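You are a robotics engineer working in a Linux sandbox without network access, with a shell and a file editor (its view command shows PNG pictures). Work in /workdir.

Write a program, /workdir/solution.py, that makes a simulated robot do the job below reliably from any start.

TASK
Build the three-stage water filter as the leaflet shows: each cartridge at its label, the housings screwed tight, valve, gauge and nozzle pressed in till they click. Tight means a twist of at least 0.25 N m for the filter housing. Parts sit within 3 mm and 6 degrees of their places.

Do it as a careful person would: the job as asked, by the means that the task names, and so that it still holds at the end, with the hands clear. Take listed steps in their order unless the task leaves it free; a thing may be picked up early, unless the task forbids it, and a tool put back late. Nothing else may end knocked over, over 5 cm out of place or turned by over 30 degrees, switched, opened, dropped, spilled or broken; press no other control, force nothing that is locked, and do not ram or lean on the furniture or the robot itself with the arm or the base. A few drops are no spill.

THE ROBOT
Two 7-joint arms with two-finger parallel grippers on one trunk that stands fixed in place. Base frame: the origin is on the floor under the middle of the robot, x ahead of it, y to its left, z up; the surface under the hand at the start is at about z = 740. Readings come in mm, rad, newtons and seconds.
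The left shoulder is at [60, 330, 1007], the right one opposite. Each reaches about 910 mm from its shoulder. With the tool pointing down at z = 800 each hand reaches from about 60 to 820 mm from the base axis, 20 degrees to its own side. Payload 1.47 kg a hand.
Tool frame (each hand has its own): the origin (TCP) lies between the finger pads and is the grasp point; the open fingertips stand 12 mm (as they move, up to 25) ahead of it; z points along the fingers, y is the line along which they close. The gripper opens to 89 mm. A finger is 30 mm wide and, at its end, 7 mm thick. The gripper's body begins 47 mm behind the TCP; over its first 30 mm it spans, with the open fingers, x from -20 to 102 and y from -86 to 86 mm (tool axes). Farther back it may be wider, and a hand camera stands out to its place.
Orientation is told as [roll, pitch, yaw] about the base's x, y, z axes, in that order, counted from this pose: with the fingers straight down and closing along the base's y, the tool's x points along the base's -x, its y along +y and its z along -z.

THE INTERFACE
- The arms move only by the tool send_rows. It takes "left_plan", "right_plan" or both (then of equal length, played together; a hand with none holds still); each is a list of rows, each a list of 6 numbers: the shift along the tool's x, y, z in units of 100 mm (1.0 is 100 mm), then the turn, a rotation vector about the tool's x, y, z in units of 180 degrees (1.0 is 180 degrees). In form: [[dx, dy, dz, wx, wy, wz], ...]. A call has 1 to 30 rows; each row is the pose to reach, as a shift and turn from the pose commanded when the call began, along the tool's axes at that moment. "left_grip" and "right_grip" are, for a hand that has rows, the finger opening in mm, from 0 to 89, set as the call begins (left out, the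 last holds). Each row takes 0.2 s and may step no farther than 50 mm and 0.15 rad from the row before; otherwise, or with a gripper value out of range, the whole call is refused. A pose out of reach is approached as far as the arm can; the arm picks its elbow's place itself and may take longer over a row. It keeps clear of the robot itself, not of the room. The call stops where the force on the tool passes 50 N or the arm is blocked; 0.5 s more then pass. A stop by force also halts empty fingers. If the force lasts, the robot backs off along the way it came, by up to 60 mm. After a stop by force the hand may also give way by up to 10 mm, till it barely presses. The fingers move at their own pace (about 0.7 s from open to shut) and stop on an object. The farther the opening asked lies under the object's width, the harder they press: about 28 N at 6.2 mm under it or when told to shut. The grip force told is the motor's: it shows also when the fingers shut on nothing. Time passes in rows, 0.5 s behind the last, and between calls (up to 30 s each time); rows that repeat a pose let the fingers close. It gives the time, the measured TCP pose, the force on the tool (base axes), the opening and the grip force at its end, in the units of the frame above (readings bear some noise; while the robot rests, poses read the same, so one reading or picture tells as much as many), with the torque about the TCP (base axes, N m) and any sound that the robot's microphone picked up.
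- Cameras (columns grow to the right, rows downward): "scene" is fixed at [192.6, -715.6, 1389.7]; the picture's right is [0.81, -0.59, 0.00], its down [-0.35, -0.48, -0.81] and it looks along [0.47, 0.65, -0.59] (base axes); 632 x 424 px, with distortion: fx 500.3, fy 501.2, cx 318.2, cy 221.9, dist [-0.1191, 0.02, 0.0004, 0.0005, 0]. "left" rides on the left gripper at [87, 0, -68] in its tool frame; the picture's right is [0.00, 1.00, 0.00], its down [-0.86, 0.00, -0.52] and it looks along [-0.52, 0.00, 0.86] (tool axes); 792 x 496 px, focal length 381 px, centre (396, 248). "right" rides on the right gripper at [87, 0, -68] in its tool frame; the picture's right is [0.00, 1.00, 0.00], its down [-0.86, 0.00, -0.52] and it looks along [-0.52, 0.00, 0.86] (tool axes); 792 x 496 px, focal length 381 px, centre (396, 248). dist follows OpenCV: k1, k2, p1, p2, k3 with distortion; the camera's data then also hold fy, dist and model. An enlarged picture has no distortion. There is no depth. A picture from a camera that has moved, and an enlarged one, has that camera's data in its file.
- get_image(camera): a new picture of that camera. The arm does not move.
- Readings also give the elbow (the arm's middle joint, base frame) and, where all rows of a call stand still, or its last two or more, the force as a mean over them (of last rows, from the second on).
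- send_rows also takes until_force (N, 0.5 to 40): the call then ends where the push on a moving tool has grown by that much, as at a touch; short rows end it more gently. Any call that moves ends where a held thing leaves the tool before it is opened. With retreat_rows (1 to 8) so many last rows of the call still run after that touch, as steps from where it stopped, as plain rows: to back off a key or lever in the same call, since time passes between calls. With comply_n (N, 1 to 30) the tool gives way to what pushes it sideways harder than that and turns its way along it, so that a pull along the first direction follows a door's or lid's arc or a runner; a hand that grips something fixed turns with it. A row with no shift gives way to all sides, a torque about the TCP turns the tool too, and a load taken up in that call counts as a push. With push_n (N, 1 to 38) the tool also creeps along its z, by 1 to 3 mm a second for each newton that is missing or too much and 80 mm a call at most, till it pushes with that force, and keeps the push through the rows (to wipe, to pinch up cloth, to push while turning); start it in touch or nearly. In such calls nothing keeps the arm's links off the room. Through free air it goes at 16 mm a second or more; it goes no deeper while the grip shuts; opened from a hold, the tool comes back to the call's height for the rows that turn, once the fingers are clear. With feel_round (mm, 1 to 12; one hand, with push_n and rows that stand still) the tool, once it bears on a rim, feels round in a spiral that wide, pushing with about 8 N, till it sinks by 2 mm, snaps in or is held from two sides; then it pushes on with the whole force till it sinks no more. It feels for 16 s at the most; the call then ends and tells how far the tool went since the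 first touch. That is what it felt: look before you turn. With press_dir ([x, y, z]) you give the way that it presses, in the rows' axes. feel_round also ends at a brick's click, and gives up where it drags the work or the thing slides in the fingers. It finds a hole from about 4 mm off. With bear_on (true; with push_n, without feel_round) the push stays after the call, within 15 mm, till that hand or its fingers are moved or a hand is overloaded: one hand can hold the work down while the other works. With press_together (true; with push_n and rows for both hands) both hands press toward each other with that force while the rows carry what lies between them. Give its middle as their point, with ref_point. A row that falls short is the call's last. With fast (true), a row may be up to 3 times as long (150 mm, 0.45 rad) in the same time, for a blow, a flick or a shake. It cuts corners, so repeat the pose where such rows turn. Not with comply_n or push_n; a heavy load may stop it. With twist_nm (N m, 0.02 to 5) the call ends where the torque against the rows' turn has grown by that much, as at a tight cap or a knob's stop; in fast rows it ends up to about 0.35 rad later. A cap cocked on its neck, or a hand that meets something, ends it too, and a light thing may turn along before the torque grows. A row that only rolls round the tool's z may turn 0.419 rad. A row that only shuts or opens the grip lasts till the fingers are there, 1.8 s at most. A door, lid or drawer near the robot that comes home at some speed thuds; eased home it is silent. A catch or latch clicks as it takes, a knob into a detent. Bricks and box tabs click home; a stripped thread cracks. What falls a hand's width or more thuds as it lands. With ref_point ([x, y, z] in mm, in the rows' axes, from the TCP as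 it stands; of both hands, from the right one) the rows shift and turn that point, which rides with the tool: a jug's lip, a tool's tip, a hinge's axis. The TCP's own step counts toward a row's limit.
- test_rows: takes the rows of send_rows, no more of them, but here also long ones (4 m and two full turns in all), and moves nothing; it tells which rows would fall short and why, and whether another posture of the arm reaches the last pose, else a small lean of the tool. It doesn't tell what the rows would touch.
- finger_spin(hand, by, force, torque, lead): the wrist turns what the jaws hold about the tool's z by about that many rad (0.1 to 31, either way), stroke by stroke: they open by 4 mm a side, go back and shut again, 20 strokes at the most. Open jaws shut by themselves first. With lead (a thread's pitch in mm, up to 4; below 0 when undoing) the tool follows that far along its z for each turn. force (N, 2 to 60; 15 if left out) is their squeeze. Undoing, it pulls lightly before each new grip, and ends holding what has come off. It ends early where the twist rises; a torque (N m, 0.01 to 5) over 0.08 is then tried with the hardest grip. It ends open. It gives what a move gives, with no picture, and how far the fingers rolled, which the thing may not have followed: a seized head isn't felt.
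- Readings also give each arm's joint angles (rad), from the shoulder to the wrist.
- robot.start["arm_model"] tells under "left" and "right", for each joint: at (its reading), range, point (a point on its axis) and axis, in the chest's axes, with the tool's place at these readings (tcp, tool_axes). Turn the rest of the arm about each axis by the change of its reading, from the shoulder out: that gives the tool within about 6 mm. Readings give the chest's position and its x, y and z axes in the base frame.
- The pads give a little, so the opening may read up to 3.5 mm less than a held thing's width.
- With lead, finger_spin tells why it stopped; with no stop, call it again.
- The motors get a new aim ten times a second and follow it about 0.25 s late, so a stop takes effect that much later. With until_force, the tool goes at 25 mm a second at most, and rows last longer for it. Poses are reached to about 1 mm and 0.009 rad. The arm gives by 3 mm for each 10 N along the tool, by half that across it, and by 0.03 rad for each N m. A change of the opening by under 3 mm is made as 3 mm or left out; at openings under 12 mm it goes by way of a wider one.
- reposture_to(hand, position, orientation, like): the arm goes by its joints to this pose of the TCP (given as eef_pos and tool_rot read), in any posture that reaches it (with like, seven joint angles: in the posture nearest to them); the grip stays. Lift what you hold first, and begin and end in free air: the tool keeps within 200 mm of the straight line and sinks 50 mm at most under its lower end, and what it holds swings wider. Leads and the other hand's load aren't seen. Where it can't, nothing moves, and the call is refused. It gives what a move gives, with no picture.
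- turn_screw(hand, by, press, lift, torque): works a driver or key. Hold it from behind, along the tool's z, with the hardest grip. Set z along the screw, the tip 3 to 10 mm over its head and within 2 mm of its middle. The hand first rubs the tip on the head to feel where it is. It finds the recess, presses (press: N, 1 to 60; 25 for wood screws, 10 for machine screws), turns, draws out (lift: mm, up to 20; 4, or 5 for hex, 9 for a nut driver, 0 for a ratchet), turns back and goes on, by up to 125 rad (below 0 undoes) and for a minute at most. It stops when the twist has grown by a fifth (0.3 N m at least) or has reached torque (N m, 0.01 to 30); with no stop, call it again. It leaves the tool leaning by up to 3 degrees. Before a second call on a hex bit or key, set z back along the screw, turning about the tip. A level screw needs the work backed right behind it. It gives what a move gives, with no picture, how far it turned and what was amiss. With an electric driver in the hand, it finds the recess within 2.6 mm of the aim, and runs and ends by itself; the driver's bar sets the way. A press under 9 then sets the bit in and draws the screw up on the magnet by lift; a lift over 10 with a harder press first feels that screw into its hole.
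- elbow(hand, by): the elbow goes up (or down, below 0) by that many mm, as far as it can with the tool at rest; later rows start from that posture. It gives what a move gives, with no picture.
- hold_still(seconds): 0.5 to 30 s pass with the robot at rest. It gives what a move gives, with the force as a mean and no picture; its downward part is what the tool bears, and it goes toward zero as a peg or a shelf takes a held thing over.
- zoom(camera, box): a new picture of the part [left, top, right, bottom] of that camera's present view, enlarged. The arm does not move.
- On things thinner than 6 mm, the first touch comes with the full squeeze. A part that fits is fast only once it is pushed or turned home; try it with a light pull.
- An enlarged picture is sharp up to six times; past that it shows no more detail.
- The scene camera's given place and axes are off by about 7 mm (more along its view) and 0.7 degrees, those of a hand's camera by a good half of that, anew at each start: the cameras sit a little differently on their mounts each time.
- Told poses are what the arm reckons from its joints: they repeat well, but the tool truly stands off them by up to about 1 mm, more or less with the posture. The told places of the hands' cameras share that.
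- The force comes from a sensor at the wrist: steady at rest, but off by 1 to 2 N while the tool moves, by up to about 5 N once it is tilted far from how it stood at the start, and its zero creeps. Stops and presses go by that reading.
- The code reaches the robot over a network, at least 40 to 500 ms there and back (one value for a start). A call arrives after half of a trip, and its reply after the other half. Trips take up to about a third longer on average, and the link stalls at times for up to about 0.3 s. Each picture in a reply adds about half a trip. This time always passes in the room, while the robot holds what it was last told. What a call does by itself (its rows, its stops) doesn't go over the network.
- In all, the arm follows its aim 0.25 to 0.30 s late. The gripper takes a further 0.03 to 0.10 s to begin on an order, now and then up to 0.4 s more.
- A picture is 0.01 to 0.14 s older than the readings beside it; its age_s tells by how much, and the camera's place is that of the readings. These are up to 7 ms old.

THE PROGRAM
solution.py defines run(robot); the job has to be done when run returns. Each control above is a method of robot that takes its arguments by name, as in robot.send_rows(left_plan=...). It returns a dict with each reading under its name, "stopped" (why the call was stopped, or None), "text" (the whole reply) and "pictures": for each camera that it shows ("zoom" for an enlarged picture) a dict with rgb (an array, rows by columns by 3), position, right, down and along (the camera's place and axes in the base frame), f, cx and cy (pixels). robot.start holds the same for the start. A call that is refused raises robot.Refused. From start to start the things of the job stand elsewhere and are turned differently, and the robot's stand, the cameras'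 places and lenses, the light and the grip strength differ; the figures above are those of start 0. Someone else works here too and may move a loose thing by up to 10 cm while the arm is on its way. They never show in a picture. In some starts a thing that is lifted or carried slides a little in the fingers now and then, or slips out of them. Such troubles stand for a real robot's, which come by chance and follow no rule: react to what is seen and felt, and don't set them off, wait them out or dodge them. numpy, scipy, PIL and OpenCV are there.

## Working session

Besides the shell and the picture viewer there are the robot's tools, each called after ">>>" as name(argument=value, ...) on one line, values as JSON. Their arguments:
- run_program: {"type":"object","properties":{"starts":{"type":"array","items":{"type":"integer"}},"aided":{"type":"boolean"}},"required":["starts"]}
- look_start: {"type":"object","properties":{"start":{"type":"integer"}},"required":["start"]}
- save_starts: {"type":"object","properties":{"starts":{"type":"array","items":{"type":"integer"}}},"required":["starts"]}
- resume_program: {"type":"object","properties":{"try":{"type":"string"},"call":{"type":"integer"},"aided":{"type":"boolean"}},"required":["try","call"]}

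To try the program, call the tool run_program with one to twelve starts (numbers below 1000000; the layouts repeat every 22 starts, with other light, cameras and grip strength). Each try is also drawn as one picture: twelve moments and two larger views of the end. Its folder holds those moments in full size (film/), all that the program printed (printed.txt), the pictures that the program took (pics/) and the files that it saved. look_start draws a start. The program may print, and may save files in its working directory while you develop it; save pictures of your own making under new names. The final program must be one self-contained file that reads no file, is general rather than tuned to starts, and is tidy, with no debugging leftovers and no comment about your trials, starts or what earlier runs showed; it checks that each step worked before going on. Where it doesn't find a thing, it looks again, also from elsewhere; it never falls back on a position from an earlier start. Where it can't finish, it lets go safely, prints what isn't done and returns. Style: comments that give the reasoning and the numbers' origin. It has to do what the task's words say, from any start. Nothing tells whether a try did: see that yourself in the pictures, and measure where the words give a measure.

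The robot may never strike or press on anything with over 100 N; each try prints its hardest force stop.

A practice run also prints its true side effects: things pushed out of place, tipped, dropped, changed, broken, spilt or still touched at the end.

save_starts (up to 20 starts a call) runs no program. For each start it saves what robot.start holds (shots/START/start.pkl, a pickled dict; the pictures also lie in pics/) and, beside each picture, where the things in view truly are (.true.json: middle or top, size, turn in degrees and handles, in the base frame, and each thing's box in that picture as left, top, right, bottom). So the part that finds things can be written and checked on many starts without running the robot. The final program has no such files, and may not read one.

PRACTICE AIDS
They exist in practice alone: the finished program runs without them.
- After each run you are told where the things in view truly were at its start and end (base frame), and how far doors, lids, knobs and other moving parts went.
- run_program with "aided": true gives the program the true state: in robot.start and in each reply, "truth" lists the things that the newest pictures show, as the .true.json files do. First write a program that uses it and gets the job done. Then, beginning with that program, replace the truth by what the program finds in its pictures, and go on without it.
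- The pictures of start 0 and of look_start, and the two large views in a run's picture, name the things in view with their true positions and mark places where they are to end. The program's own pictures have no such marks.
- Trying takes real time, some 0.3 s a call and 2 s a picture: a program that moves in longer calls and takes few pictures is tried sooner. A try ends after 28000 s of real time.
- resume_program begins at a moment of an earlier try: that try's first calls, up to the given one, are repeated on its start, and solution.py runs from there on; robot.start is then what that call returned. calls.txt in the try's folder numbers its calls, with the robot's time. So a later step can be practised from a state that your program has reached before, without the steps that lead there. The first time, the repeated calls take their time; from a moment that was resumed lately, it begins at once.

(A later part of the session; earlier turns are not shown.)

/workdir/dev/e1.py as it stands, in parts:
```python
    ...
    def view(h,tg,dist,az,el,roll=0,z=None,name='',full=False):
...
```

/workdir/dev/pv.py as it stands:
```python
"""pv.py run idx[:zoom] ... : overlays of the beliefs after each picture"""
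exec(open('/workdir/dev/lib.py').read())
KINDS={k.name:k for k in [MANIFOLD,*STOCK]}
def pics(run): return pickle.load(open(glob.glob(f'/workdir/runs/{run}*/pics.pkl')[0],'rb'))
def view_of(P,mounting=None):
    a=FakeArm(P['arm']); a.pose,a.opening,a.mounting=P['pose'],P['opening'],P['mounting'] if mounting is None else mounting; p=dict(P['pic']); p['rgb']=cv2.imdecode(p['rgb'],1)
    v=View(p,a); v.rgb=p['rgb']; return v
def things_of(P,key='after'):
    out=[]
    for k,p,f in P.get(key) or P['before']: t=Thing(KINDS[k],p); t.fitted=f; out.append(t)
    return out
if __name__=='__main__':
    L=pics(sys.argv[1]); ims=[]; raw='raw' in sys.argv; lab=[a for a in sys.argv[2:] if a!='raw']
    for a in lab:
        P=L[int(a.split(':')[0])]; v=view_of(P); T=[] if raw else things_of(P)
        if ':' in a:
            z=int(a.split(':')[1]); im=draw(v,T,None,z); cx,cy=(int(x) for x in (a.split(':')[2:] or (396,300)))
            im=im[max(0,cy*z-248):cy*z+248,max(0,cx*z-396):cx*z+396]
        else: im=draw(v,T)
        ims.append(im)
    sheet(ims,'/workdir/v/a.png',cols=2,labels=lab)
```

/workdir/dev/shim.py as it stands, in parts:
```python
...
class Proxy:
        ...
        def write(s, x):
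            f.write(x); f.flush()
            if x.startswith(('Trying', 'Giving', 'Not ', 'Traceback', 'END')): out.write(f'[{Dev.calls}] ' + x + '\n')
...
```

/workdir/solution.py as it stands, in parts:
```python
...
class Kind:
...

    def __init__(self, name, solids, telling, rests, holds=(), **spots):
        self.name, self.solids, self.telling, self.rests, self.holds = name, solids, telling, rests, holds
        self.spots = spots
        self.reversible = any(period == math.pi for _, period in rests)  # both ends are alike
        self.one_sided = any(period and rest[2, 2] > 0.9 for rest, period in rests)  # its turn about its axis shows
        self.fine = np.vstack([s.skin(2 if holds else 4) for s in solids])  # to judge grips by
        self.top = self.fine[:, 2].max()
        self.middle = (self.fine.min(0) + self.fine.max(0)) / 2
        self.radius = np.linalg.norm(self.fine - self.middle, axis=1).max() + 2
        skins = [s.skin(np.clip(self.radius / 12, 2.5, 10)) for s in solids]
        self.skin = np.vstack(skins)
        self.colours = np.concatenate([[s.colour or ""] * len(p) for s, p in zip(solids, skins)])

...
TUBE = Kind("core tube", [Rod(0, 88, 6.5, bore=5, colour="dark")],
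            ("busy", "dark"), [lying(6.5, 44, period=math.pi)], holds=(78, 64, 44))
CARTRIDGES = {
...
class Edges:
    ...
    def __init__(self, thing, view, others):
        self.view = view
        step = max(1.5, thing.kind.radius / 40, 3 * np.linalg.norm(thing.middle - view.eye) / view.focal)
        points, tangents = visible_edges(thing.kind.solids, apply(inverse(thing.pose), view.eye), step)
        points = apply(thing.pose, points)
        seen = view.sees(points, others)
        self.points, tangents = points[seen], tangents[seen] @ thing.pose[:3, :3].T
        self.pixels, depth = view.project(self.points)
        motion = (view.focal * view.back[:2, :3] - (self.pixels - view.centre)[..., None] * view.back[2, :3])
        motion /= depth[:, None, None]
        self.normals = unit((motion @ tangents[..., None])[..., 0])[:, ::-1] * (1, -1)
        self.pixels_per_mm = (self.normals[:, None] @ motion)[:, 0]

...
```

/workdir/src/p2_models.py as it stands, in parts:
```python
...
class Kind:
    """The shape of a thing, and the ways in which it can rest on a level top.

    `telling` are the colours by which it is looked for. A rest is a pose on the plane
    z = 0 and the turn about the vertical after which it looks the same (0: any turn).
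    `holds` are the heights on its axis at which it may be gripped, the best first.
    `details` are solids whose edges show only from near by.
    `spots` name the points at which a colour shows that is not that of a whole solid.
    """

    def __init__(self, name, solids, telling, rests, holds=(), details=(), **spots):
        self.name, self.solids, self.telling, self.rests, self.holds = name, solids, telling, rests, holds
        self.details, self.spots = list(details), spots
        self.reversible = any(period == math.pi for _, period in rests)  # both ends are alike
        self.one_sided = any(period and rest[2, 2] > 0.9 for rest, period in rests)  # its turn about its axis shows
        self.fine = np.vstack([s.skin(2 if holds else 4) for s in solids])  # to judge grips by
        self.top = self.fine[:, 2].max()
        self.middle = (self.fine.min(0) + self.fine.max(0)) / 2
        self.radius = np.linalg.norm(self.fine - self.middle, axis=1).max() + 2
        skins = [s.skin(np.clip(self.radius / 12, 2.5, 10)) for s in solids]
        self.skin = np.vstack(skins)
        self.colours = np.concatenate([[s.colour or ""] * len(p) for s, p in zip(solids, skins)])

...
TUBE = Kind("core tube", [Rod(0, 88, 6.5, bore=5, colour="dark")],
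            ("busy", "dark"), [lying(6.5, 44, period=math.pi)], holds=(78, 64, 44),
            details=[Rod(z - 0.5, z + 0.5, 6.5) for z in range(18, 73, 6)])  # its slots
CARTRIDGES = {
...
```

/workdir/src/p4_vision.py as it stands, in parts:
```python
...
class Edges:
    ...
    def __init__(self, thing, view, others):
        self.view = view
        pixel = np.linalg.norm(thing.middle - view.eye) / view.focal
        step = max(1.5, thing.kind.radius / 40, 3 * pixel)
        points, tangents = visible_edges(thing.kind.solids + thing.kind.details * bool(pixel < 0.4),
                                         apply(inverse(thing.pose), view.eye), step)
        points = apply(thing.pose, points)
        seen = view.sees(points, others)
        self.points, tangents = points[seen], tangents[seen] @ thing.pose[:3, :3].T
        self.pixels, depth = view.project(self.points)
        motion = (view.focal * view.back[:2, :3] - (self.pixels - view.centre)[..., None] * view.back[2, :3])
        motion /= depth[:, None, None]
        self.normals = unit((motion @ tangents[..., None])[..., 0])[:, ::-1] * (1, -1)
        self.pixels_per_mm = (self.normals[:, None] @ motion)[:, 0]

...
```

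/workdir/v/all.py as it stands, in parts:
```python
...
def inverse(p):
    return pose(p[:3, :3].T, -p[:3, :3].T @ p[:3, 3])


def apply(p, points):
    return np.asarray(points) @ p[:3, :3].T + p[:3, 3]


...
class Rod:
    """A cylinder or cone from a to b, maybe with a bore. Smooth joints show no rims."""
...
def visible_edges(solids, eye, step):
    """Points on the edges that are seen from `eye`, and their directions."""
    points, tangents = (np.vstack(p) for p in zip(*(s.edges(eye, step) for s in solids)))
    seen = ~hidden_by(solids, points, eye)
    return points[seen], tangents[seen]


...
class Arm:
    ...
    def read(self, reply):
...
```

```bash
cd /workdir && sed -n 380,740p src/p7_job.py
```

```text
        top = thing.kind.top
        stance = self.from_above(thing, top + 6, opening)._replace(opening=opening, back=0)
        arm = stance.arm
        self.hover(stance, 10)
        arm.touch(raised(stance.tool, -20), 3)
        return arm, arm.pose[2, 3] - fingertip(opening) - top


# ---------------------------------------------------------------------------
# The job.
# ---------------------------------------------------------------------------

CHEAP = 3.2      # a move that costs more strains the arm or passes close by things
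TIGHT = 0.45     # N m: the 0.25 asked for, and room for the thread's friction and the sensor's error
HARDEST = 47.0   # N: push fits take up to 45, and the robot stops at 50
SEALED = 5.0     # mm over its home: here a fitting has passed its seal, stands firm and meets its catch
# For each fitting: the fingertips' height and its width where it is held from above.
TOP_GRIPS = {VALVE: (55, 12), GAUGE: (32, 38), NOZZLE: (49, 8)}
ATTEMPTS = 8


class Place:
    """Where a part belongs. Over the manifold's foot, its lower end meets what guides it at the
    height `entry`, is let go at `rest`, and ends at `home`."""

    def __init__(self, kind, frame, entry, rest, home):
        self.kind, self.frame, self.entry, self.rest, self.home = kind, frame, entry, rest, home
        self.thing, self.done = None, False
        self.clicks = 0  # how many had been heard before the part was put in
        self.goals = [(0, raised(frame, rest) @ spin) for spin in ROUND]
        self.rise = max(entry - rest + 28, HOVER)


def upright(where):
    """The attitude nearest to a pose's in which its z axis points up."""
    axis = np.cross(where[:3, 2], UP)
    return turn(*unit(axis) * tilt_of(where)) @ pose(where[:3, :3])


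class Job(Hands):
    def __init__(self, robot):
        super().__init__(robot)
        self.places = []
        self.lost = []  # where things were last seen

    def lay_out(self, views):
        """The places in the leaflet's order. Each cartridge has the colour of its label."""
        def at(x, y=0.0, facing=0.0):
            return self.manifold.pose @ shift(x, y) @ turn(z=rad(facing))

        def share(label, colour):
            points = apply(self.manifold.pose, label.skin(3))
            return sum(view.sample(view.colours[colour], view.project(points)[0])[view.sees(points, self.things)].sum(dtype=float)
                       for view in views)

        colours = max(itertools.permutations(CARTRIDGES), key=lambda order: np.prod([1 + share(*pair) for pair in zip(LABELS, order)]))
        tube_top = DECK + 88
        self.places = [
            *(Place(RING, at(x), BOSS_TOP, BOSS_TOP + 3, DECK) for x in BOSSES),
            *(Place(TUBE, at(x), BOSS_TOP, DECK, DECK) for x in BOSSES),
            *(Place(CARTRIDGES[colour], at(x), tube_top, BOSS_TOP, BOSS_TOP) for x, colour in zip(BOSSES, colours)),
            *(Place(HOUSING, at(x), tube_top, BOSS_TOP - 3, DECK + RING_HEIGHT) for x in BOSSES),
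            *(Place(kind, at(*port, facing), PORT_TOP, PORT_TOP - STEM + SEALED, PORT_TOP - STEM)
              for kind, port, facing in ((VALVE, VALVE_PORT, -90), (GAUGE, GAUGE_PORT, 0), (NOZZLE, NOZZLE_PORT, 0)))]

    # --- getting a part into a hand ---

    def direct(self, thing, place, room=None, limit=9.0):
        """The move straight to a place. A ring that leans steeply has to be laid flat first."""
        if thing.kind is RING and tilt_of(thing.pose) > rad(22):
            return None
        return (room or self.room).move(thing, self.grips(thing), place.goals, place.rise, limit)

    def detour(self, thing, place, room, limit):
        """A stopover on the table from which a part goes to its place easily: the plan for the way
        there, and the poses that will do."""
        room = Room(self.arms, [other for other in room.things if other is not thing])
        for poses in itertools.islice(self.table_poses(thing), 6):
            alike = abs(poses[0][2, 2]) > 0.5 and not thing.kind.one_sided
            onward = [self.direct(Thing(thing.kind, where), place, room, CHEAP) for where in poses[:1 if alike else None]]
            goals = [(move.cost / 2, where) for move, where in zip(itertools.cycle(onward), poses) if move]
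            for grips in (self.grips, loose_grips)[:1 if thing.kind is RING else 2] if goals else ():
                def plan(grips=grips, goals=goals):
                    return self.room.move(thing, grips(thing), goals, HOVER, limit)

                if plan():
                    return plan, goals
        return None

    def bring_near(self, thing, place, room):
        """Takes a part to a stopover if that makes its way easier. Says whether it has a way then."""
        direct = self.direct(thing, place, room)
        if direct and direct.cost < CHEAP:
            return True
        detour = self.detour(thing, place, room, direct.cost if direct else 9.0)
        if detour:
            plan, goals = detour
            self.set_down(self.take(thing, plan), goals)
        return bool(direct or detour)

    def prepare(self):
        """The housings will bar the way to fittings that lie behind the manifold, so those are
        fetched beforehand. One that is hemmed in may be free once another has gone."""
        places = [place for place in self.places if place.kind in TOP_GRIPS]
        built = [Thing(HOUSING, raised(place.frame, place.home)) for place in self.places if place.kind is HOUSING]
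        staying = (MANIFOLD, LEAFLET, HOLDER, TUBE_BLOCK, FITTING_BLOCK, VALVE, GAUGE, NOZZLE)
        for _ in range(2):
            for place in list(places):
                room = Room(self.arms, built + [thing for thing in self.things if thing.kind in staying])
                if all(self.bring_near(thing, place, room) for thing in self.all_of(place.kind)):
                    places.remove(place)

    def fetch(self, place):
        """Takes a part for a place, and returns the arm. One that lies on the manifold is in the way."""
        loose = [thing for thing in self.all_of(place.kind) if not thing.fitted]
        if not loose:
            raise Trouble(f"no {place.kind.name} is to be seen")
        loose = [thing for thing in loose if self.manifold.distance(thing.skin).min() < 3] or loose
        thing = min(loose, key=lambda thing: getattr(self.direct(thing, place), "cost", 99)) if len(loose) > 1 else loose[0]
        self.bring_near(thing, place, self.room)
        return self.take(thing, lambda: self.direct(thing, place))

    # --- fitting it ---

    def mouth(self, place, view):
        """Where a part's lower end has to enter, as seen in the same picture as the part: so the
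        errors of the arm and the camera cancel. A core tube may lean in its bore."""
        manifold = Thing(MANIFOLD, self.manifold.pose)
        fit(manifold, [view], [thing for thing in self.things if thing is not self.manifold], (0.8, 0.8, 0.5, 0, 0, 0))
        foot = manifold.pose @ inverse(self.manifold.pose) @ place.frame
        if place.kind in CARTRIDGES.values():
            tube = min(self.all_of(TUBE), key=lambda tube: apart(tube.pose, foot))
            tube.pose = raised(foot, DECK)
            fit(tube, [view], self.things, (0.3, 0.3, 0.3, 0.015, 0.015, 0), raised(foot, BOSS_TOP - 7))
            return apply(tube.pose, (0, 0, place.entry - DECK)), foot[:3, 3]
        return apply(foot, (0, 0, place.entry)), foot[:3, 3]

    def insert(self, arm, place):
        """Aims the load at its place, lowers it by feel, and lets it go."""
        thing, goals, place.clicks = arm.load, place.goals, self.clicks()
        for gap in (28, 8, 8):
            stance = self.put(arm, goals, place.rise)
            over = raised(stance.tool, place.entry - place.rest + gap + 8 * (thing.kind is RING))
            self.go(arm, over, stance.joints)
            view = arm.picture()
            self.measure_load(arm, view)
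            if thing.kind is RING and tilt_of(thing.pose) > rad(25):
                raise Trouble("the seal ring hangs askew")
            mouth, foot = self.mouth(place, view)
            held = self.present_grip(arm).held
            now = arm.pose @ held
            attitude = upright(now)
            goals = [(3 * twisted(spin, np.eye(4)), shift(*foot + place.rest * UP) @ attitude @ spin) for spin in ROUND]
            if gap < 28 and tilt_of(now) < rad(3) and np.linalg.norm((now[:3, 3] - mouth)[:2]) < 4:
                break

        def tool(point):
            return shift(*point) @ attitude @ inverse(held)

        arm.settle(tool(mouth + (12 if thing.kind is RING else 4) * UP))
        if thing.kind is RING:
            # The inner finger comes to rest on the boss, and from there the ring falls round it.
            arm.touch(tool(mouth - 3 * UP), 2, 0.8)
        elif thing.kind in TOP_GRIPS:
            self.lower(arm, mouth[2] - 3.5, [tool(foot + place.rest * UP)])
            self.push_past_seal(arm, foot + place.rest * UP)
        else:
            self.lower(arm, foot[2] + place.rest, [tool(mouth - 6 * UP), tool(foot + (place.rest - 4) * UP)])
        arm.follow([raised(arm.aim, 0.5)])
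        self.withdraw(stance)
        if thing.kind not in TOP_GRIPS:
            self.see_in_place(thing, place, arm.picture(), place.home if thing.kind is RING else place.rest)
        place.thing, thing.fitted = thing, True

    @staticmethod
    def lower(arm, height, way):
        """Lowers the load till it rests. Where a rim holds it up, the hand feels round for the hole:
        gently, or the part would swing in the fingers."""
        for tool in way:
            if arm.touch(tool, 3.5):
                break
        for _ in range(3):
            if arm.load.pose[2, 3] < height + 1.8:
                return
            arm.follow([arm.aim] * 2, push_n=5, feel_round=4, press_dir=(-arm.aim[2, :3]).tolist())
            if arm.load.pose[2, 3] > height:
                arm.follow([raised(arm.aim, 1)])
                arm.touch(raised(arm.aim, height - 4 - arm.load.pose[2, 3]), 3.5)
        if arm.load.pose[2, 3] > height + 3:
            raise Trouble(f"the {arm.load.kind.name} does not go into its place")

    def push_past_seal(self, arm, foot):
        """Sets a fitting upright in the mouth of its port, and pushes it in so far that it stands alone."""
        self.measure_load(arm, arm.picture())
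        now = arm.load.pose
        if tilt_of(now) > rad(2):
            arm.line(shift(*foot[:2], now[2, 3] + 0.5) @ upright(now) @ inverse(arm.held), 1)
        # The fingers begin to slide along it at about 22 N.
        arm.press(24, now[2, 3] - foot[2] - 1.2)

    def see_in_place(self, thing, place, view, height):
        """Makes sure that a round part stands at its place."""
        others = [other for other in self.things if other is not thing]
        seat = raised(place.frame, height)
        seated = Thing(thing.kind, seat)
        fit(seated, [view], others, (0.8, 0.8, 1, 0.02, 0.02, 0), seat)
        worth = merit(seated, [view], others)
        if thing.kind is RING:
            cocked = [Thing(RING, seat @ way @ shift(3, 0, 7.5) @ turn(y=rad(16))) for way in ROUND[::3]]
            for guess in cocked:
                fit(guess, [view], others, (3, 3, 1, 0.06, 0.06, 0))
            guess = max(cocked, key=lambda guess: merit(guess, [view], others))
            if merit(guess, [view], others) > worth + 0.03 and tilt_of(guess.pose) > rad(8):
                thing.pose = guess.pose
                raise Trouble("the seal ring lies cocked on its boss")
        if worth < DOUBTFUL:
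            raise Trouble(f"the {thing.kind.name} is not at its place", thing)
        thing.pose = seat

    def tighten(self, place):
        """Screws a housing down on its ring, and feels that it is down. The thread's pitch is 3 mm."""
        thing = place.thing
        stance = self.from_above(thing, 76, 54)
        arm = stance.arm
        self.hover(stance, 40)
        self.reach_in(stance)
        tight = any("torque" in arm.call("finger_spin", None, hand=arm.name, by=22, force=20, torque=TIGHT, lead=3)
                    for _ in range(2))
        self.withdraw(stance)
        arm, foot = self.set_fingers_on(thing, 0)
        arm.line(raised(arm.aim, 20))
        thing.pose = raised(place.frame, foot - TABLE)
        if not tight or abs(foot - TABLE - place.home) > 2.5:
            raise Trouble("the housing does not come down tight")

    def inspect(self, place):
        """Finds how deep a fitting stands in its port, how it leans and which way it faces."""
        thing = place.thing
        others = [other for other in self.things if other is not thing]
        views = self.look_round(self.working_arm(), apply(place.frame, (0, 0, 75)), 230, 3)
        seat = raised(place.frame, place.rest)
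        guesses = [Thing(thing.kind, raised(seat, height) @ spin) for height in (-4, 3)
                   for spin in (ROUND[::2] if thing.kind.one_sided else ROUND[:1])]
        for doubt, keep in (((0.4, 0.4, 2.5, 0.03, 0.03, 0.15), 4), ((0.3, 0.3, 1, 0.02, 0.02, 0.07), 1)):
            for guess in guesses:
                fit(guess, views, others, doubt, seat, rough=keep > 1)
            guesses = sorted(guesses, key=lambda guess: -merit(guess, views, others))[:keep]
        if merit(guesses[0], views, others) < DOUBTFUL:
            raise Trouble(f"the {thing.kind.name} is not in its port", thing)
        thing.pose = guesses[0].pose
        if thing.kind is GAUGE:
            thing.pose = thing.pose @ turn(z=dial_turn(thing, views))

    def seat(self, place):
        """Turns a fitting the way the leaflet shows, and presses it home. That takes more than the
        grip can pass on, so the fingertips bear on the shoulder of valve or nozzle, or on the gauge's rim."""
        thing = place.thing
        for attempt in range(6):
            self.inspect(place)
            error = wrap(yaw_of(place.frame) - yaw_of(thing.pose))
            height = thing.pose[2, 3] - TABLE
            # The gauge meets its catch only 1 mm over its home, so the height alone proves nothing.
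            # Without a click, a part is home only if the hardest push has thrice failed to move it.
            home = height < place.home + SEALED / 2 and (self.clicks() > place.clicks or attempt > 2)
            if home and abs(error) < rad(2.5 + attempt / 2):
                return
            error = np.clip(error, -2.4, 2.4)  # the wrist's range always has room for this much
            tips, width = TOP_GRIPS[thing.kind]
            stance = self.from_above(thing, tips, width, error)
            arm = stance.arm
            self.hover(stance, 45)
            self.reach_in(stance)
            self.close_on(arm, thing, inverse(stance.tool) @ thing.pose, width - 4, width + 4)
            arm.settle(shift(*place.frame[:2, 3], TABLE + height) @ turn(z=yaw_of(thing.pose) + error) @ inverse(arm.held))
            if not home and thing.kind is not GAUGE:
                arm.press(HARDEST, 20)
            self.withdraw(stance)
            if not home and thing.kind is GAUGE:
                arm, _ = self.set_fingers_on(thing, 26)
                arm.press(HARDEST - 3, 20)
                arm.line(raised(arm.aim, 20))
        raise Trouble(f"the {thing.kind.name} does not go home")

    def fill(self, place):
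        if not place.thing:
            arm = next((arm for arm in self.arms if arm.load), None) or self.fetch(place)
            self.insert(arm, place)
        if place.kind is HOUSING:
            self.tighten(place)
        elif place.kind in TOP_GRIPS:
            self.seat(place)
        place.done = True

    # --- when something goes wrong ---

    def free_hand(self, arm):
        """Leaves an arm empty and above the things."""
        if arm.load and not arm.load.fitted:
            self.rise(arm)
            self.set_down(arm, [(i, where) for i, poses in enumerate(self.table_poses(arm.load)) for where in poses])
        arm.load = None
        if apart(arm.pose, parking(arm)) > 20:
            arm.grip(arm.opening + 14)
            self.rise(arm)

    def recover(self):
        """Frees the hands, and looks where the trouble was."""
        spot = self.lost.pop() if self.lost else self.working_arm().pose[:3, 3]
        for arm in self.arms:
            self.free_hand(arm)
        self.search_near(spot)

    def persist(self, step, *arguments):
        """Does a step. After trouble it recovers and tries anew."""
        for attempt in range(ATTEMPTS):
            try:
                if attempt:
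                    self.recover()
                return step(*arguments)
            except Trouble as trouble:
                print(f"Trying again, as {trouble}.")
                if trouble.lost:
                    self.things.remove(trouble.lost)
                    self.lost.append(trouble.lost.middle)
                    for place in self.places:
                        if place.thing is trouble.lost:
                            place.thing, place.done = None, False
        raise Trouble(f"{ATTEMPTS} attempts have failed")

    def build(self):
        self.lay_out(self.survey())
        for place in self.places:
            if place is self.places[3]:
                self.persist(self.prepare)
            self.persist(self.fill, place)

    def leave(self):
        """Sets down whatever is still held, and takes the hands away."""
        for arm in self.arms:
            try:
                self.free_hand(arm)
                self.park(arm)
            except Trouble as trouble:
                print(f"The {arm.name} arm stays where it is, as {trouble}.")


def run(robot):
    job = Job(robot)
    try:
        job.build()
    except Trouble as trouble:
        undone = [place.kind.name for place in job.places if not place.done] or ["all parts"]
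        print(f"Giving up, as {trouble}. Not fitted: {', '.join(undone)}.")
    job.leave()
```

```bash
cd /workdir; cat dev/build.py dev/shim.py dev/lg.sh dev/t16.py dev/t10.py dev/t1.py; ls runs | tail -30; ls data
```

```text
import sys,glob
a=dict(x.split('=') for x in sys.argv[1:] if '=' in x)
s=''.join(open(p).read() for p in sorted(glob.glob('/workdir/src/p*.py')))
if 'final' not in sys.argv:
    res=a.get('resume')
    if res and ':' in res:
        r,c=res.split(':'); res=glob.glob(f'/workdir/runs/{r}*/state{c}.pkl')[0]
    s+=f"\nRESUME={res!r}\nUNTIL={a.get('until',99)}\n"+open('/workdir/dev/shim.py').read()
    if 'exp' in a: s+=open(f"/workdir/dev/{a['exp']}.py").read()+"\nJob.build=experiment\n"
compile(s,'solution.py','exec'); open('/workdir/solution.py','w').write(s); print(len(s.split('\n')),'lines')


# ======================= development shim =======================
import pickle, time, sys, traceback
np.set_printoptions(precision=1, suppress=True, linewidth=200)
KINDS = {k.name: k for k in [MANIFOLD, *STOCK]}
class Dev:
    calls = 0; pics = []; job = None; truth = {}; pending = None; t = 0; depth = 0
def log(*a): print('  ' * Dev.depth + ' '.join(str(x) for x in a))
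def snap():
    return [(t.kind.name, t.pose.copy(), t.fitted) for t in Dev.job.things]
def flush():
    if Dev.pending is not None:
        Dev.pending['after'] = snap(); Dev.pending = None
def err(thing):
    T = Dev.truth.get(thing.kind.name) or []
    if not T: return ''
    c = min(T, key=lambda x: np.linalg.norm(np.array(x['centre']) - thing.middle))
    return f"err {thing.middle - np.array(c['centre'])} tilt {math.degrees(tilt_of(thing.pose)):.0f}/{c['tilt']} yaw {math.degrees(yaw_of(thing.pose)):.0f}/{c['yaw']}"
class Proxy:
    def __init__(s, r):
        s._r = r; s.Refused = r.Refused; s.start = dict(r.start)
    def __getattr__(s, name):
        def f(**kw):
            flush()
            try: rep = getattr(s._r, name)(**kw)
            except s._r.Refused as e:
                Dev.calls += 1; log('#', Dev.calls, name, 'REFUSED', str(e)[:200]); raise
            Dev.calls += 1; Dev.t = rep.get('time', Dev.t)
            h = kw.get('hand') or kw.get('camera') or ('left' if 'left_plan' in kw else 'right')
            if name == 'get_image':
                Dev.truth = {}
                for t in rep.get('truth') or []: Dev.truth.setdefault(t['name'], []).append(t)
                a = [a for a in Dev.job.arms if a.name == h][0]; p = dict(rep['pictures'][h]); p['rgb'] = cv2.imencode('.png', p['rgb'])[1]
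                Dev.pending = dict(call=Dev.calls, pic=p, arm=h, pose=a.pose.copy(), opening=a.opening, mounting=a.mounting.copy(), before=snap(), truth=rep.get('truth'), where=sys._getframe(2).f_code.co_name, load=a.load and Dev.job.things.index(a.load))
                Dev.pics.append(Dev.pending); log('#', Dev.calls, 'picture', len(Dev.pics) - 1, h, Dev.pending['where'])
            else:
                opt = {k: (round(v, 2) if isinstance(v, float) else v) for k, v in kw.items() if k not in ('left_plan', 'right_plan', 'hand', 'position', 'orientation', 'like', 'press_dir')}
                extra = [l for l in rep['text'].split('\n') if l and not l.startswith(('stops so', 'left_', 'right_', 'chest', 'time', 'left joints', 'right joints', 'stopped'))]
                log('#', Dev.calls, f'{Dev.t:.0f}s', h[0].upper(), name[:4], len(kw.get(h + '_plan', '')) or '', opt or '', np.array(rep[h + '_eef_pos']), 'F', np.array(rep[h + '_wrist_force']), 'Tz', rep[h + '_ft_torque'][2], 'w', rep[h + '_grip_width'], (rep['stopped'] or '')[:230], extra or '')
            return rep
        return f
def traced(cls, name, say):
    old = cls.__dict__[name]; static = isinstance(old, staticmethod); old = old.__func__ if static else old
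    def new(*a, **k):
        log('>', name, *[x.kind.name for x in a if isinstance(x, (Thing, Place))]); Dev.depth += 1
        try: r = old(*a, **k)
        finally: Dev.depth -= 1
        if say: log('<', name, say(r, *a))
        return r
    setattr(cls, name, staticmethod(new) if static else new)
def lean_of(T): return round(math.degrees(math.acos(min(1, -T[2, 2]))))
def mv(m): return m and f'{m.pick.arm.name} lean {lean_of(m.pick.tool)}/{lean_of(m.put.tool)} cost {m.cost:.1f} w {m.grip.width:.0f} o {m.pick.opening:.0f} back {m.pick.back}/{m.put.back}'
traced(Hands, 'come_to', lambda r, s, t, p: f'{mv(r)} {err(t)}')
traced(Hands, 'cock', lambda r, s, t, *a: f'off {t.middle - s.peg_under(t) if s.peg_under(t) is not None else None} {err(t)}')
traced(Hands, 'measure_load', lambda r, s, a, v: f'{a.load.pose[:3,3]} share {edge_share(a.load,[v],s.things) or 0:.2f} {err(a.load)}')
traced(Job, 'mouth', lambda r, s, p, v: f'{r[0] - p.frame[:3,3]}')
traced(Job, 'see_in_place', lambda r, s, t, p, v, h: f'merit {merit(t,[v],s.things):.2f} {err(t)}')
traced(Bench, 'take_stock', lambda r, s, *a: f'missing {[k.name for k in s.missing()]}')
traced(Hands, 'set_fingers_on', lambda r, *a: f'{r[1] - TABLE:.1f}')
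traced(Job, 'inspect', lambda r, s, p: f'foot {p.thing.pose[2,3]:.1f} {err(p.thing)}')
traced(Arm, 'press', None)
for c, n in ((Job, 'insert'), (Job, 'lower'), (Job, 'tighten'), (Job, 'seat'), (Job, 'recover'), (Hands, 'set_down'), (Hands, 'take'), (Job, 'prepare')): traced(c, n, None)
_gone = Bench.gone
def gone(s, thing, views, *a):
    before = thing.middle; r = _gone(s, thing, views, *a); d = np.linalg.norm(thing.middle - before)
    if r or d > 1.5: log('gone?', thing.kind.name, r, f'moved {d:.1f}', err(thing))
    return r
Bench.gone = gone
def save_state(j, tag):
    st = dict(things=snap(), table=j.table, mount=[a.mounting for a in j.arms], model=j.arms[0].robot.start['arm_model'], call=Dev.calls,
              places=[(p.kind.name, p.frame, p.entry, p.rest, p.home, j.things.index(p.thing) if p.thing in j.things else None, p.done) for p in j.places])
    pickle.dump(st, open(f'state{Dev.calls}.pkl', 'wb')); print(f'== {tag} call {Dev.calls} t {Dev.t:.0f} cpu {time.process_time():.0f}')
_persist = Job.persist
def persist(s, step, *a):
    if a and isinstance(a[0], Place) and a[0].done: return
    if s.places: save_state(s, ''.join(f' {s.places.index(p)} {p.kind.name}' for p in a if isinstance(p, Place)))
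    if a and isinstance(a[0], Place) and s.places.index(a[0]) >= UNTIL: raise KeyboardInterrupt
    return _persist(s, step, *a)
Job.persist = persist
_init = Job.__init__
def init(s, robot):
    _init(s, robot); Dev.job = s
    if RESUME:
        st = pickle.load(open(RESUME, 'rb')); Dev.calls = st['call']
        for k, p, f in st['things']: t = Thing(KINDS[k], p); t.fitted = f; s.things.append(t)
        s.manifold, s.table, s.room.cruise = s.things[0], st['table'], CRUISE
        for a, m in zip(s.arms, st['mount']): a.mounting = m
        for k, fr, e, r, h, i, d in st['places']:
            p = Place(KINDS[k], fr, e, r, h); p.thing, p.done = None if i is None else s.things[i], d; s.places.append(p)
        s.survey = lambda: None; s.lay_out = lambda v: None
        if s.places[3].done: s.prepare = lambda: None
Job.__init__ = init
_run = run
def run(robot):
    r = Proxy(robot)
    if RESUME: r.start['arm_model'] = pickle.load(open(RESUME, 'rb'))['model']
    out = sys.stdout; f = open('log.txt', 'w')
    class Tee:
        def write(s, x):
            f.write(x); f.flush()
            if x.startswith(('Trying', 'Giving', 'Not ', 'Traceback', 'END')): out.write(f'[{Dev.calls}] ' + x + '\n')
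        def flush(s): pass
    sys.stdout = Tee()
    try: _run(r)
    except KeyboardInterrupt: pass
    except Exception: print(traceback.format_exc())
    finally:
        print(f'END calls {Dev.calls} t {Dev.t:.0f} cpu {time.process_time():.0f} pics {len(Dev.pics)}'); sys.stdout = out; flush(); pickle.dump(Dev.pics, open('pics.pkl', 'wb'))
#!/bin/bash
# lg.sh run from to : compact log between call numbers
awk -v a=$2 -v b=$3 '{ if (match($0,/# [0-9]+ /)) n=substr($0,RSTART+2,RLENGTH-3)+0; if (n>=a && n<=b) print }' /workdir/runs/$1*/log.txt | sed -E "s/stopped in row [0-9]+ \((left|right) hand\): the force on the tool changed.*/TOUCH/; s/; the commanded pose.*//; s/'until_force'/u/; s/'(left|right)_grip'/g/; s/ +/ /g; s/ Tz -?0\.0[0-4]? / /" | grep -v -E "${4:-repo|pictures_from}" | cut -c1-260
"""in-hand test: t16.py run... ; perturbs the belief by slides and swings"""
exec(open('/workdir/dev/pv.py').read().split("if __name__")[0])
class H(Hands):
    def __init__(s,things): s.things=things
rng=np.random.default_rng(1); res=collections.defaultdict(list); only=os.environ.get('KIND','')
for run in sys.argv[1:]:
  for i,P in enumerate(pics(run)):
    if P['where'] not in('insert','push_past_seal') or not P['load'] or not P['truth']: continue
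    T=things_of(P,'before'); t=T[P['load']]
    if t.kind is RING or only not in t.kind.name: continue
    c=[x for x in P['truth'] if x['name']==t.kind.name]
    if not c: continue
    c=min(c,key=lambda x:np.linalg.norm(np.array(x['centre'])-t.middle)); v=view_of(P); a=v.arm; a.load=t; p0=t.pose.copy()
    e0=np.array(c['centre'])-t.middle; out=f"{run}:{i} {t.kind.name[:9]:9s} true tilt {c['tilt']} belief err {-e0}"
    axis=p0[:3,2]; side=unit(np.cross(a.pose[:3,1],axis)); pads=apply(a.pose,(0,0,fingertip(a.opening)-PAD)); F=pose(np.column_stack([side,np.cross(axis,side),axis]),pads)
    for k,(dx,dz,ry) in enumerate([(0,0,0),(0,4,0),(0,10,0),(1,7,5),(-2,3,-9)]):
        t.pose=(F@shift(dx,0,dz)@turn(y=rad(ry))@inverse(F))@shift(z=e0[2]*(k>0))@p0
        t0=time.time(); H(T).measure_load(a,v); e=t.middle-c['centre']; et=math.degrees(tilt_of(t.pose))-c['tilt']
        bad=abs(e[2])>2.5 or abs(et)>2.6 or np.linalg.norm(e[:2])>3.2; res[t.kind.name].append(bad)
        out+=f" |{'*' if bad else ' '}{np.linalg.norm(e[:2]):.1f} {e[2]:+.1f} {et:+.0f}"
    print(out,flush=True)
print({k:f'{sum(v)}/{len(v)}' for k,v in res.items()})
exec(open('/workdir/dev/t6.py').read().split("if __name__")[0])
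class Dry(Job):
    def __init__(s,n):
        super().__init__(R(n)); K,s.table,m=pickle.load(open(f'/workdir/data/w{n}.pkl','rb'))
        s.things+=[Thing(KINDS[k],p) for k,p in K]; s.manifold=s.things[0]; s.manifold.fitted=True; s.room.cruise=CRUISE; s.out=f'{n}:'
    def take(s,t,plan):
        m=s.m=plan()
        if not m: raise Trouble('nomove')
        k=t.kind; s.out+=f' {k.name[0]}{k.name.split()[-1][0]}{m.pick.arm.name[0].upper()}{lean(m.pick.tool)}/{lean(m.put.tool)}({m.cost:.1f})'
        if k in (VALVE,GAUGE,NOZZLE): s.out+=f'w{m.grip.width:.0f}'
        t.pose=m.put.tool@m.grip.held; return m.pick.arm
    def set_down(s,arm,goals): s.out+='>'
    def insert(s,arm,place): place.thing=s.m.thing; place.thing.fitted=True
    def tighten(s,place):
        t=place.thing; s.from_above(t,76,54); t.pose=raised(place.frame,place.home); s.from_above(t,t.kind.top+6,0)
    def seat(s,place):
        t=place.thing; e=np.clip(wrap(yaw_of(place.frame)-yaw_of(t.pose)),-2.4,2.4)
        s.from_above(t,*TOP_GRIPS[t.kind],e); t.pose=raised(place.frame,place.home)
        for e in (-.2,.2): s.from_above(t,*TOP_GRIPS[t.kind],e)
        if t.kind is GAUGE: s.from_above(t,t.kind.top+6,26)
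if __name__=='__main__':
  for n in map(int,sys.argv[1:]):
    t0=time.time(); j=Dry(n); j.lay_out([])
    for p in j.places:
        if p is j.places[3]: j.out+=' ['; j.prepare(); j.out+=f' {time.time()-t0:.0f}s]'
        try: j.fill(p)
        except Trouble as e:
            j.out+=f' !!{p.kind.name}:{e}'; t=p.thing or [t for t in j.all_of(p.kind) if not t.fitted][0]; t.pose=raised(p.frame,p.home); t.fitted=True
    print(j.out,f'{time.time()-t0:.0f}s',flush=True)
exec(open('/workdir/dev/lib.py').read())
ORDER=[LEAFLET,HOLDER,FITTING_BLOCK,TUBE_BLOCK,RING,RING,RING,*CARTRIDGES.values(),HOUSING,HOUSING,HOUSING,VALVE,GAUGE,NOZZLE,TUBE,TUBE,TUBE]
def world(n,verbose=True):
    t0=time.time(); L,st,T=load(n); arms,V=views_of(L); S=[v for v in V if v.tag=='survey']
    LOW,HIGH=(150,-1050),(1150,1050)
    P=Plan(S,[],LOW,HIGH); table=P.table(); m,M=P.search(MANIFOLD,table); s=f'{n}: M {m:.2f}'
    calibrate(list(arms.values()),M,V); s+=f' -> {M.pose[:2,3].round(1)} {math.degrees(yaw_of(M.pose)):.1f} {edge_share(M,V,[]):.2f}'
    known=[M]
    for k in ORDER:
        m,t=Plan(S,known,LOW,HIGH).search(k,table)
        if t is None: s+=f' {k.name[:6]}:NONE'; continue
        known.append(t); c=[np.linalg.norm(np.array(x['centre'])-t.middle) for x in T if x['name']==k.name]
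        e=min(c) if c else -1
        s+=f' {k.name[0]}{k.name.split()[-1][0]}{100*m:.0f}'+(f'({e:.0f}!)' if e>3 else '')
    if os.environ.get('FALSE'): s+='\n     false:'+''.join(f' {k.name[0]}{k.name.split()[-1][0]}{100*Plan(S,known,LOW,HIGH).search(k,table)[0]:.0f}' for k in dict.fromkeys(ORDER))
    print(s,f'{time.time()-t0:.0f}s',flush=True)
    pickle.dump(([(t.kind.name,t.pose) for t in known],table,{h:a.mounting for h,a in arms.items()}),open(f'/workdir/data/w{n}.pkl','wb'))
    return V,known
if __name__=='__main__':
    for n in map(int,sys.argv[1:]): V,known=world(n)
    sheet([draw(v,known) for v in (V[2],V[6],V[8],V[-1])],'/workdir/v/a.png',cols=2,scale=1)
030_start1
030_start10
030_start11
030_start2
030_start3
030_start4
030_start6
030_start7
030_start9
031_start12
031_start13
031_start14
031_start15
031_start16
031_start17
031_start18
031_start19
031_start20
031_start21
032_start0
033_start0
034_start0
035_start0
036_start0
037_start0
038_start0
039_start1
039_start2
040_start1
040_start2
s0.pkl
s1.pkl
s10.pkl
s11.pkl
s12.pkl
s13.pkl
s14.pkl
s15.pkl
s16.pkl
s17.pkl
s18.pkl
s19.pkl
s2.pkl
s20.pkl
s21.pkl
s3.pkl
s4.pkl
s5.pkl
s6.pkl
s7.pkl
s8.pkl
s9.pkl
w0.pkl
w1.pkl
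w10.pkl
w11.pkl
w12.pkl
w13.pkl
w14.pkl
w15.pkl
w16.pkl
w17.pkl
w18.pkl
w19.pkl
w2.pkl
w20.pkl
w21.pkl
w3.pkl
w4.pkl
w5.pkl
w6.pkl
w7.pkl
w8.pkl
w9.pkl
```

View /workdir/start0/pics/000_scene.png

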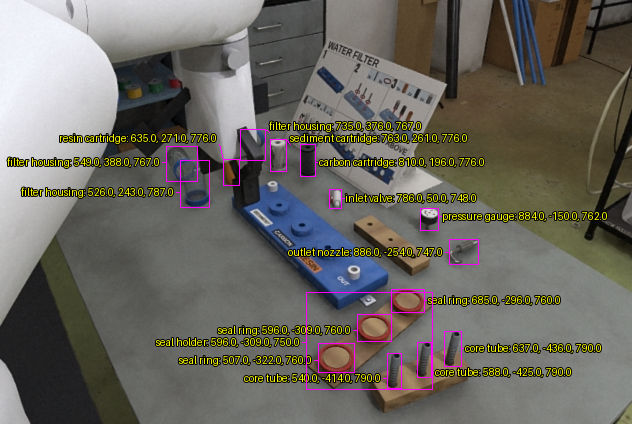

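```bash
cd /workdir && cat dev/pv.py dev/t17.py && ls runs/0{34,38,39,40}*/pics.pkl && python3 - <<'E'
import re
p='src/p2_models.py'; s=open(p).read()
s=s.replace('''holds=(78, 64, 44),
            details=[Rod(z - 0.5, z + 0.5, 6.5) for z in range(18, 73, 6)])  # its slots''','''holds=(78, 64, 44))''')
s=s.replace('''    `details` are solids whose edges show only from near by.
''','').replace('holds=(), details=(), **spots','holds=(), **spots').replace('''        self.details, self.spots = list(details), spots
''','''        self.spots = spots
''')
open(p,'w').write(s)
p='src/p4_vision.py'; s=open(p).read()
s=s.replace('''visible_edges(thing.kind.solids + thing.kind.details * bool(pixel < 0.4),
                                         apply(inverse(thing.pose), view.eye), step)''','''visible_edges(thing.kind.solids, apply(inverse(thing.pose), view.eye), step)''')
open(p,'w').write(s)
E
KIND=tube OMP_NUM_THREADS=1 python3 dev/t16.py 034_start0 040_start2 039_start1 039_start2 040_start1
```

```text
"""pv.py run idx[:zoom] ... : overlays of the beliefs after each picture"""
exec(open('/workdir/dev/lib.py').read())
KINDS={k.name:k for k in [MANIFOLD,*STOCK]}
def pics(run): return pickle.load(open(glob.glob(f'/workdir/runs/{run}*/pics.pkl')[0],'rb'))
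def view_of(P,mounting=None):
    a=FakeArm(P['arm']); a.pose,a.opening,a.mounting=P['pose'],P['opening'],P['mounting'] if mounting is None else mounting; p=dict(P['pic']); p['rgb']=cv2.imdecode(p['rgb'],1)
    v=View(p,a); v.rgb=p['rgb']; return v
def things_of(P,key='after'):
    out=[]
    for k,p,f in P.get(key) or P['before']: t=Thing(KINDS[k],p); t.fitted=f; out.append(t)
    return out
if __name__=='__main__':
    L=pics(sys.argv[1]); ims=[]; raw='raw' in sys.argv; lab=[a for a in sys.argv[2:] if a!='raw']
    for a in lab:
        P=L[int(a.split(':')[0])]; v=view_of(P); T=[] if raw else things_of(P)
        if ':' in a:
            z=int(a.split(':')[1]); im=draw(v,T,None,z); cx,cy=(int(x) for x in (a.split(':')[2:] or (396,300)))
            im=im[max(0,cy*z-248):cy*z+248,max(0,cx*z-396):cx*z+396]
        else: im=draw(v,T)
        ims.append(im)
    sheet(ims,'/workdir/v/a.png',cols=2,labels=lab)
"""overlays of the belief before the measurement: run:idx ..."""
exec(open('/workdir/dev/pv.py').read().split("if __name__")[0])
ims=[]
for a in sys.argv[1:]:
    run,i=a.split(':'); P=pics(run)[int(i)]; v=view_of(P); T=things_of(P,'before'); t=T[P['load']]
    ims.append(draw(v,[t],(apply(t.pose,(0,0,22)),390),3))
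sheet(ims,'/workdir/v/a.png',cols=2,labels=sys.argv[1:])
runs/034_start0/pics.pkl
runs/038_start0/pics.pkl
runs/039_start1/pics.pkl
runs/039_start2/pics.pkl
runs/040_start1/pics.pkl
runs/040_start2/pics.pkl
034_start0:40 core tube true tilt 0 belief err [-0.55  0.5  -0.61] | 0.8 -1.1 +1 | 0.9 -1.2 +1 | 0.9 -1.2 +1 | 2.4 -2.0 +1 |*3.9 -11.8 +7
034_start0:41 core tube true tilt 1 belief err [ 0.65  1.11 -0.92] | 1.5 -0.4 -1 | 3.1 -1.5 +0 | 1.7 +0.1 -1 |*0.9 -0.6 +4 |*4.8 -11.9 +6
034_start0:44 core tube true tilt 0 belief err [-1.92  0.11  0.4 ] | 0.4 +0.7 +2 | 0.2 +0.3 +2 | 0.2 +0.3 +2 | 1.4 -0.4 +1 |*4.7 -13.9 +9
034_start0:45 core tube true tilt 2 belief err [-1.56  0.04  0.19] |*0.2 -11.6 -0 |*0.3 -10.9 -1 |*1.2 -8.2 -2 |*3.6 +0.5 +2 |*2.3 -11.7 +5
034_start0:48 core tube true tilt 0 belief err [ 1.07 -0.57 -0.41] | 0.5 -0.1 +1 | 0.5 +0.1 +2 | 0.5 +0.1 +2 | 1.3 -1.2 +1 | 0.6 -0.7 +2
034_start0:49 core tube true tilt 2 belief err [ 0.05  0.3  -0.73] | 0.4 -0.9 -2 |*0.9 -10.7 -1 | 0.5 -1.0 -2 |*1.9 -0.6 +3 |*2.3 -9.2 +4
040_start2:55 core tube true tilt 0 belief err [-2.73 -0.57 -0.5 ] | 1.1 +0.9 +2 | 1.0 +0.7 +2 | 1.0 +0.7 +2 | 1.0 +0.1 +1 |*3.0 -11.1 +9
040_start2:56 core tube true tilt 2 belief err [-0.64 -0.18  0.67] | 0.6 +0.3 -2 | 1.2 -1.0 -1 |*0.7 -8.4 -2 |*1.4 -1.1 +4 |*2.7 -11.7 +5
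040_start2:59 core tube true tilt 0 belief err [ 1.52 -1.18 -0.11] | 0.6 +0.3 +2 |*1.8 +4.0 +0 | 0.4 -0.1 +2 |*2.4 +6.9 +3 |*0.9 -6.1 +7
040_start2:60 core tube true tilt 2 belief err [-0.01 -0.85  0.49] | 0.5 +0.5 -2 | 0.2 -0.1 -2 | 0.2 -0.1 -2 |*2.3 -0.1 +3 |*1.5 -15.3 +3
040_start2:63 core tube true tilt 0 belief err [-0.29 -0.28  0.9 ] | 1.2 -1.3 +1 | 1.2 -1.5 +1 | 1.2 -1.5 +1 |*1.1 +5.4 +3 |*3.0 -9.1 +6
040_start2:64 core tube true tilt 1 belief err [0.79 0.7  4.89] | 1.9 -0.3 +2 | 1.7 -0.4 +2 | 1.9 -0.2 +2 | 1.9 -0.3 +2 | 2.6 +0.2 +2
040_start1:112 core tube true tilt 0 belief err [-0.38 -1.19 -0.49] | 2.9 -0.1 +1 | 3.0 -0.1 +1 | 2.9 -0.1 +1 | 3.1 -0.2 +1 |*5.9 -10.4 +11
040_start1:113 core tube true tilt 2 belief err [ 1.12  0.72 10.01] |*1.5 +10.7 -2 | 2.9 +0.2 +0 |*1.5 +10.7 -2 | 1.1 +0.3 -0 |*3.7 +12.6 +9
{'core tube': '27/70'}
```

```bash
cd /workdir && python3 dev/t17.py 034_start0:45 040_start2:56 040_start2:60 040_start1:113
```

```text
(no output)
```

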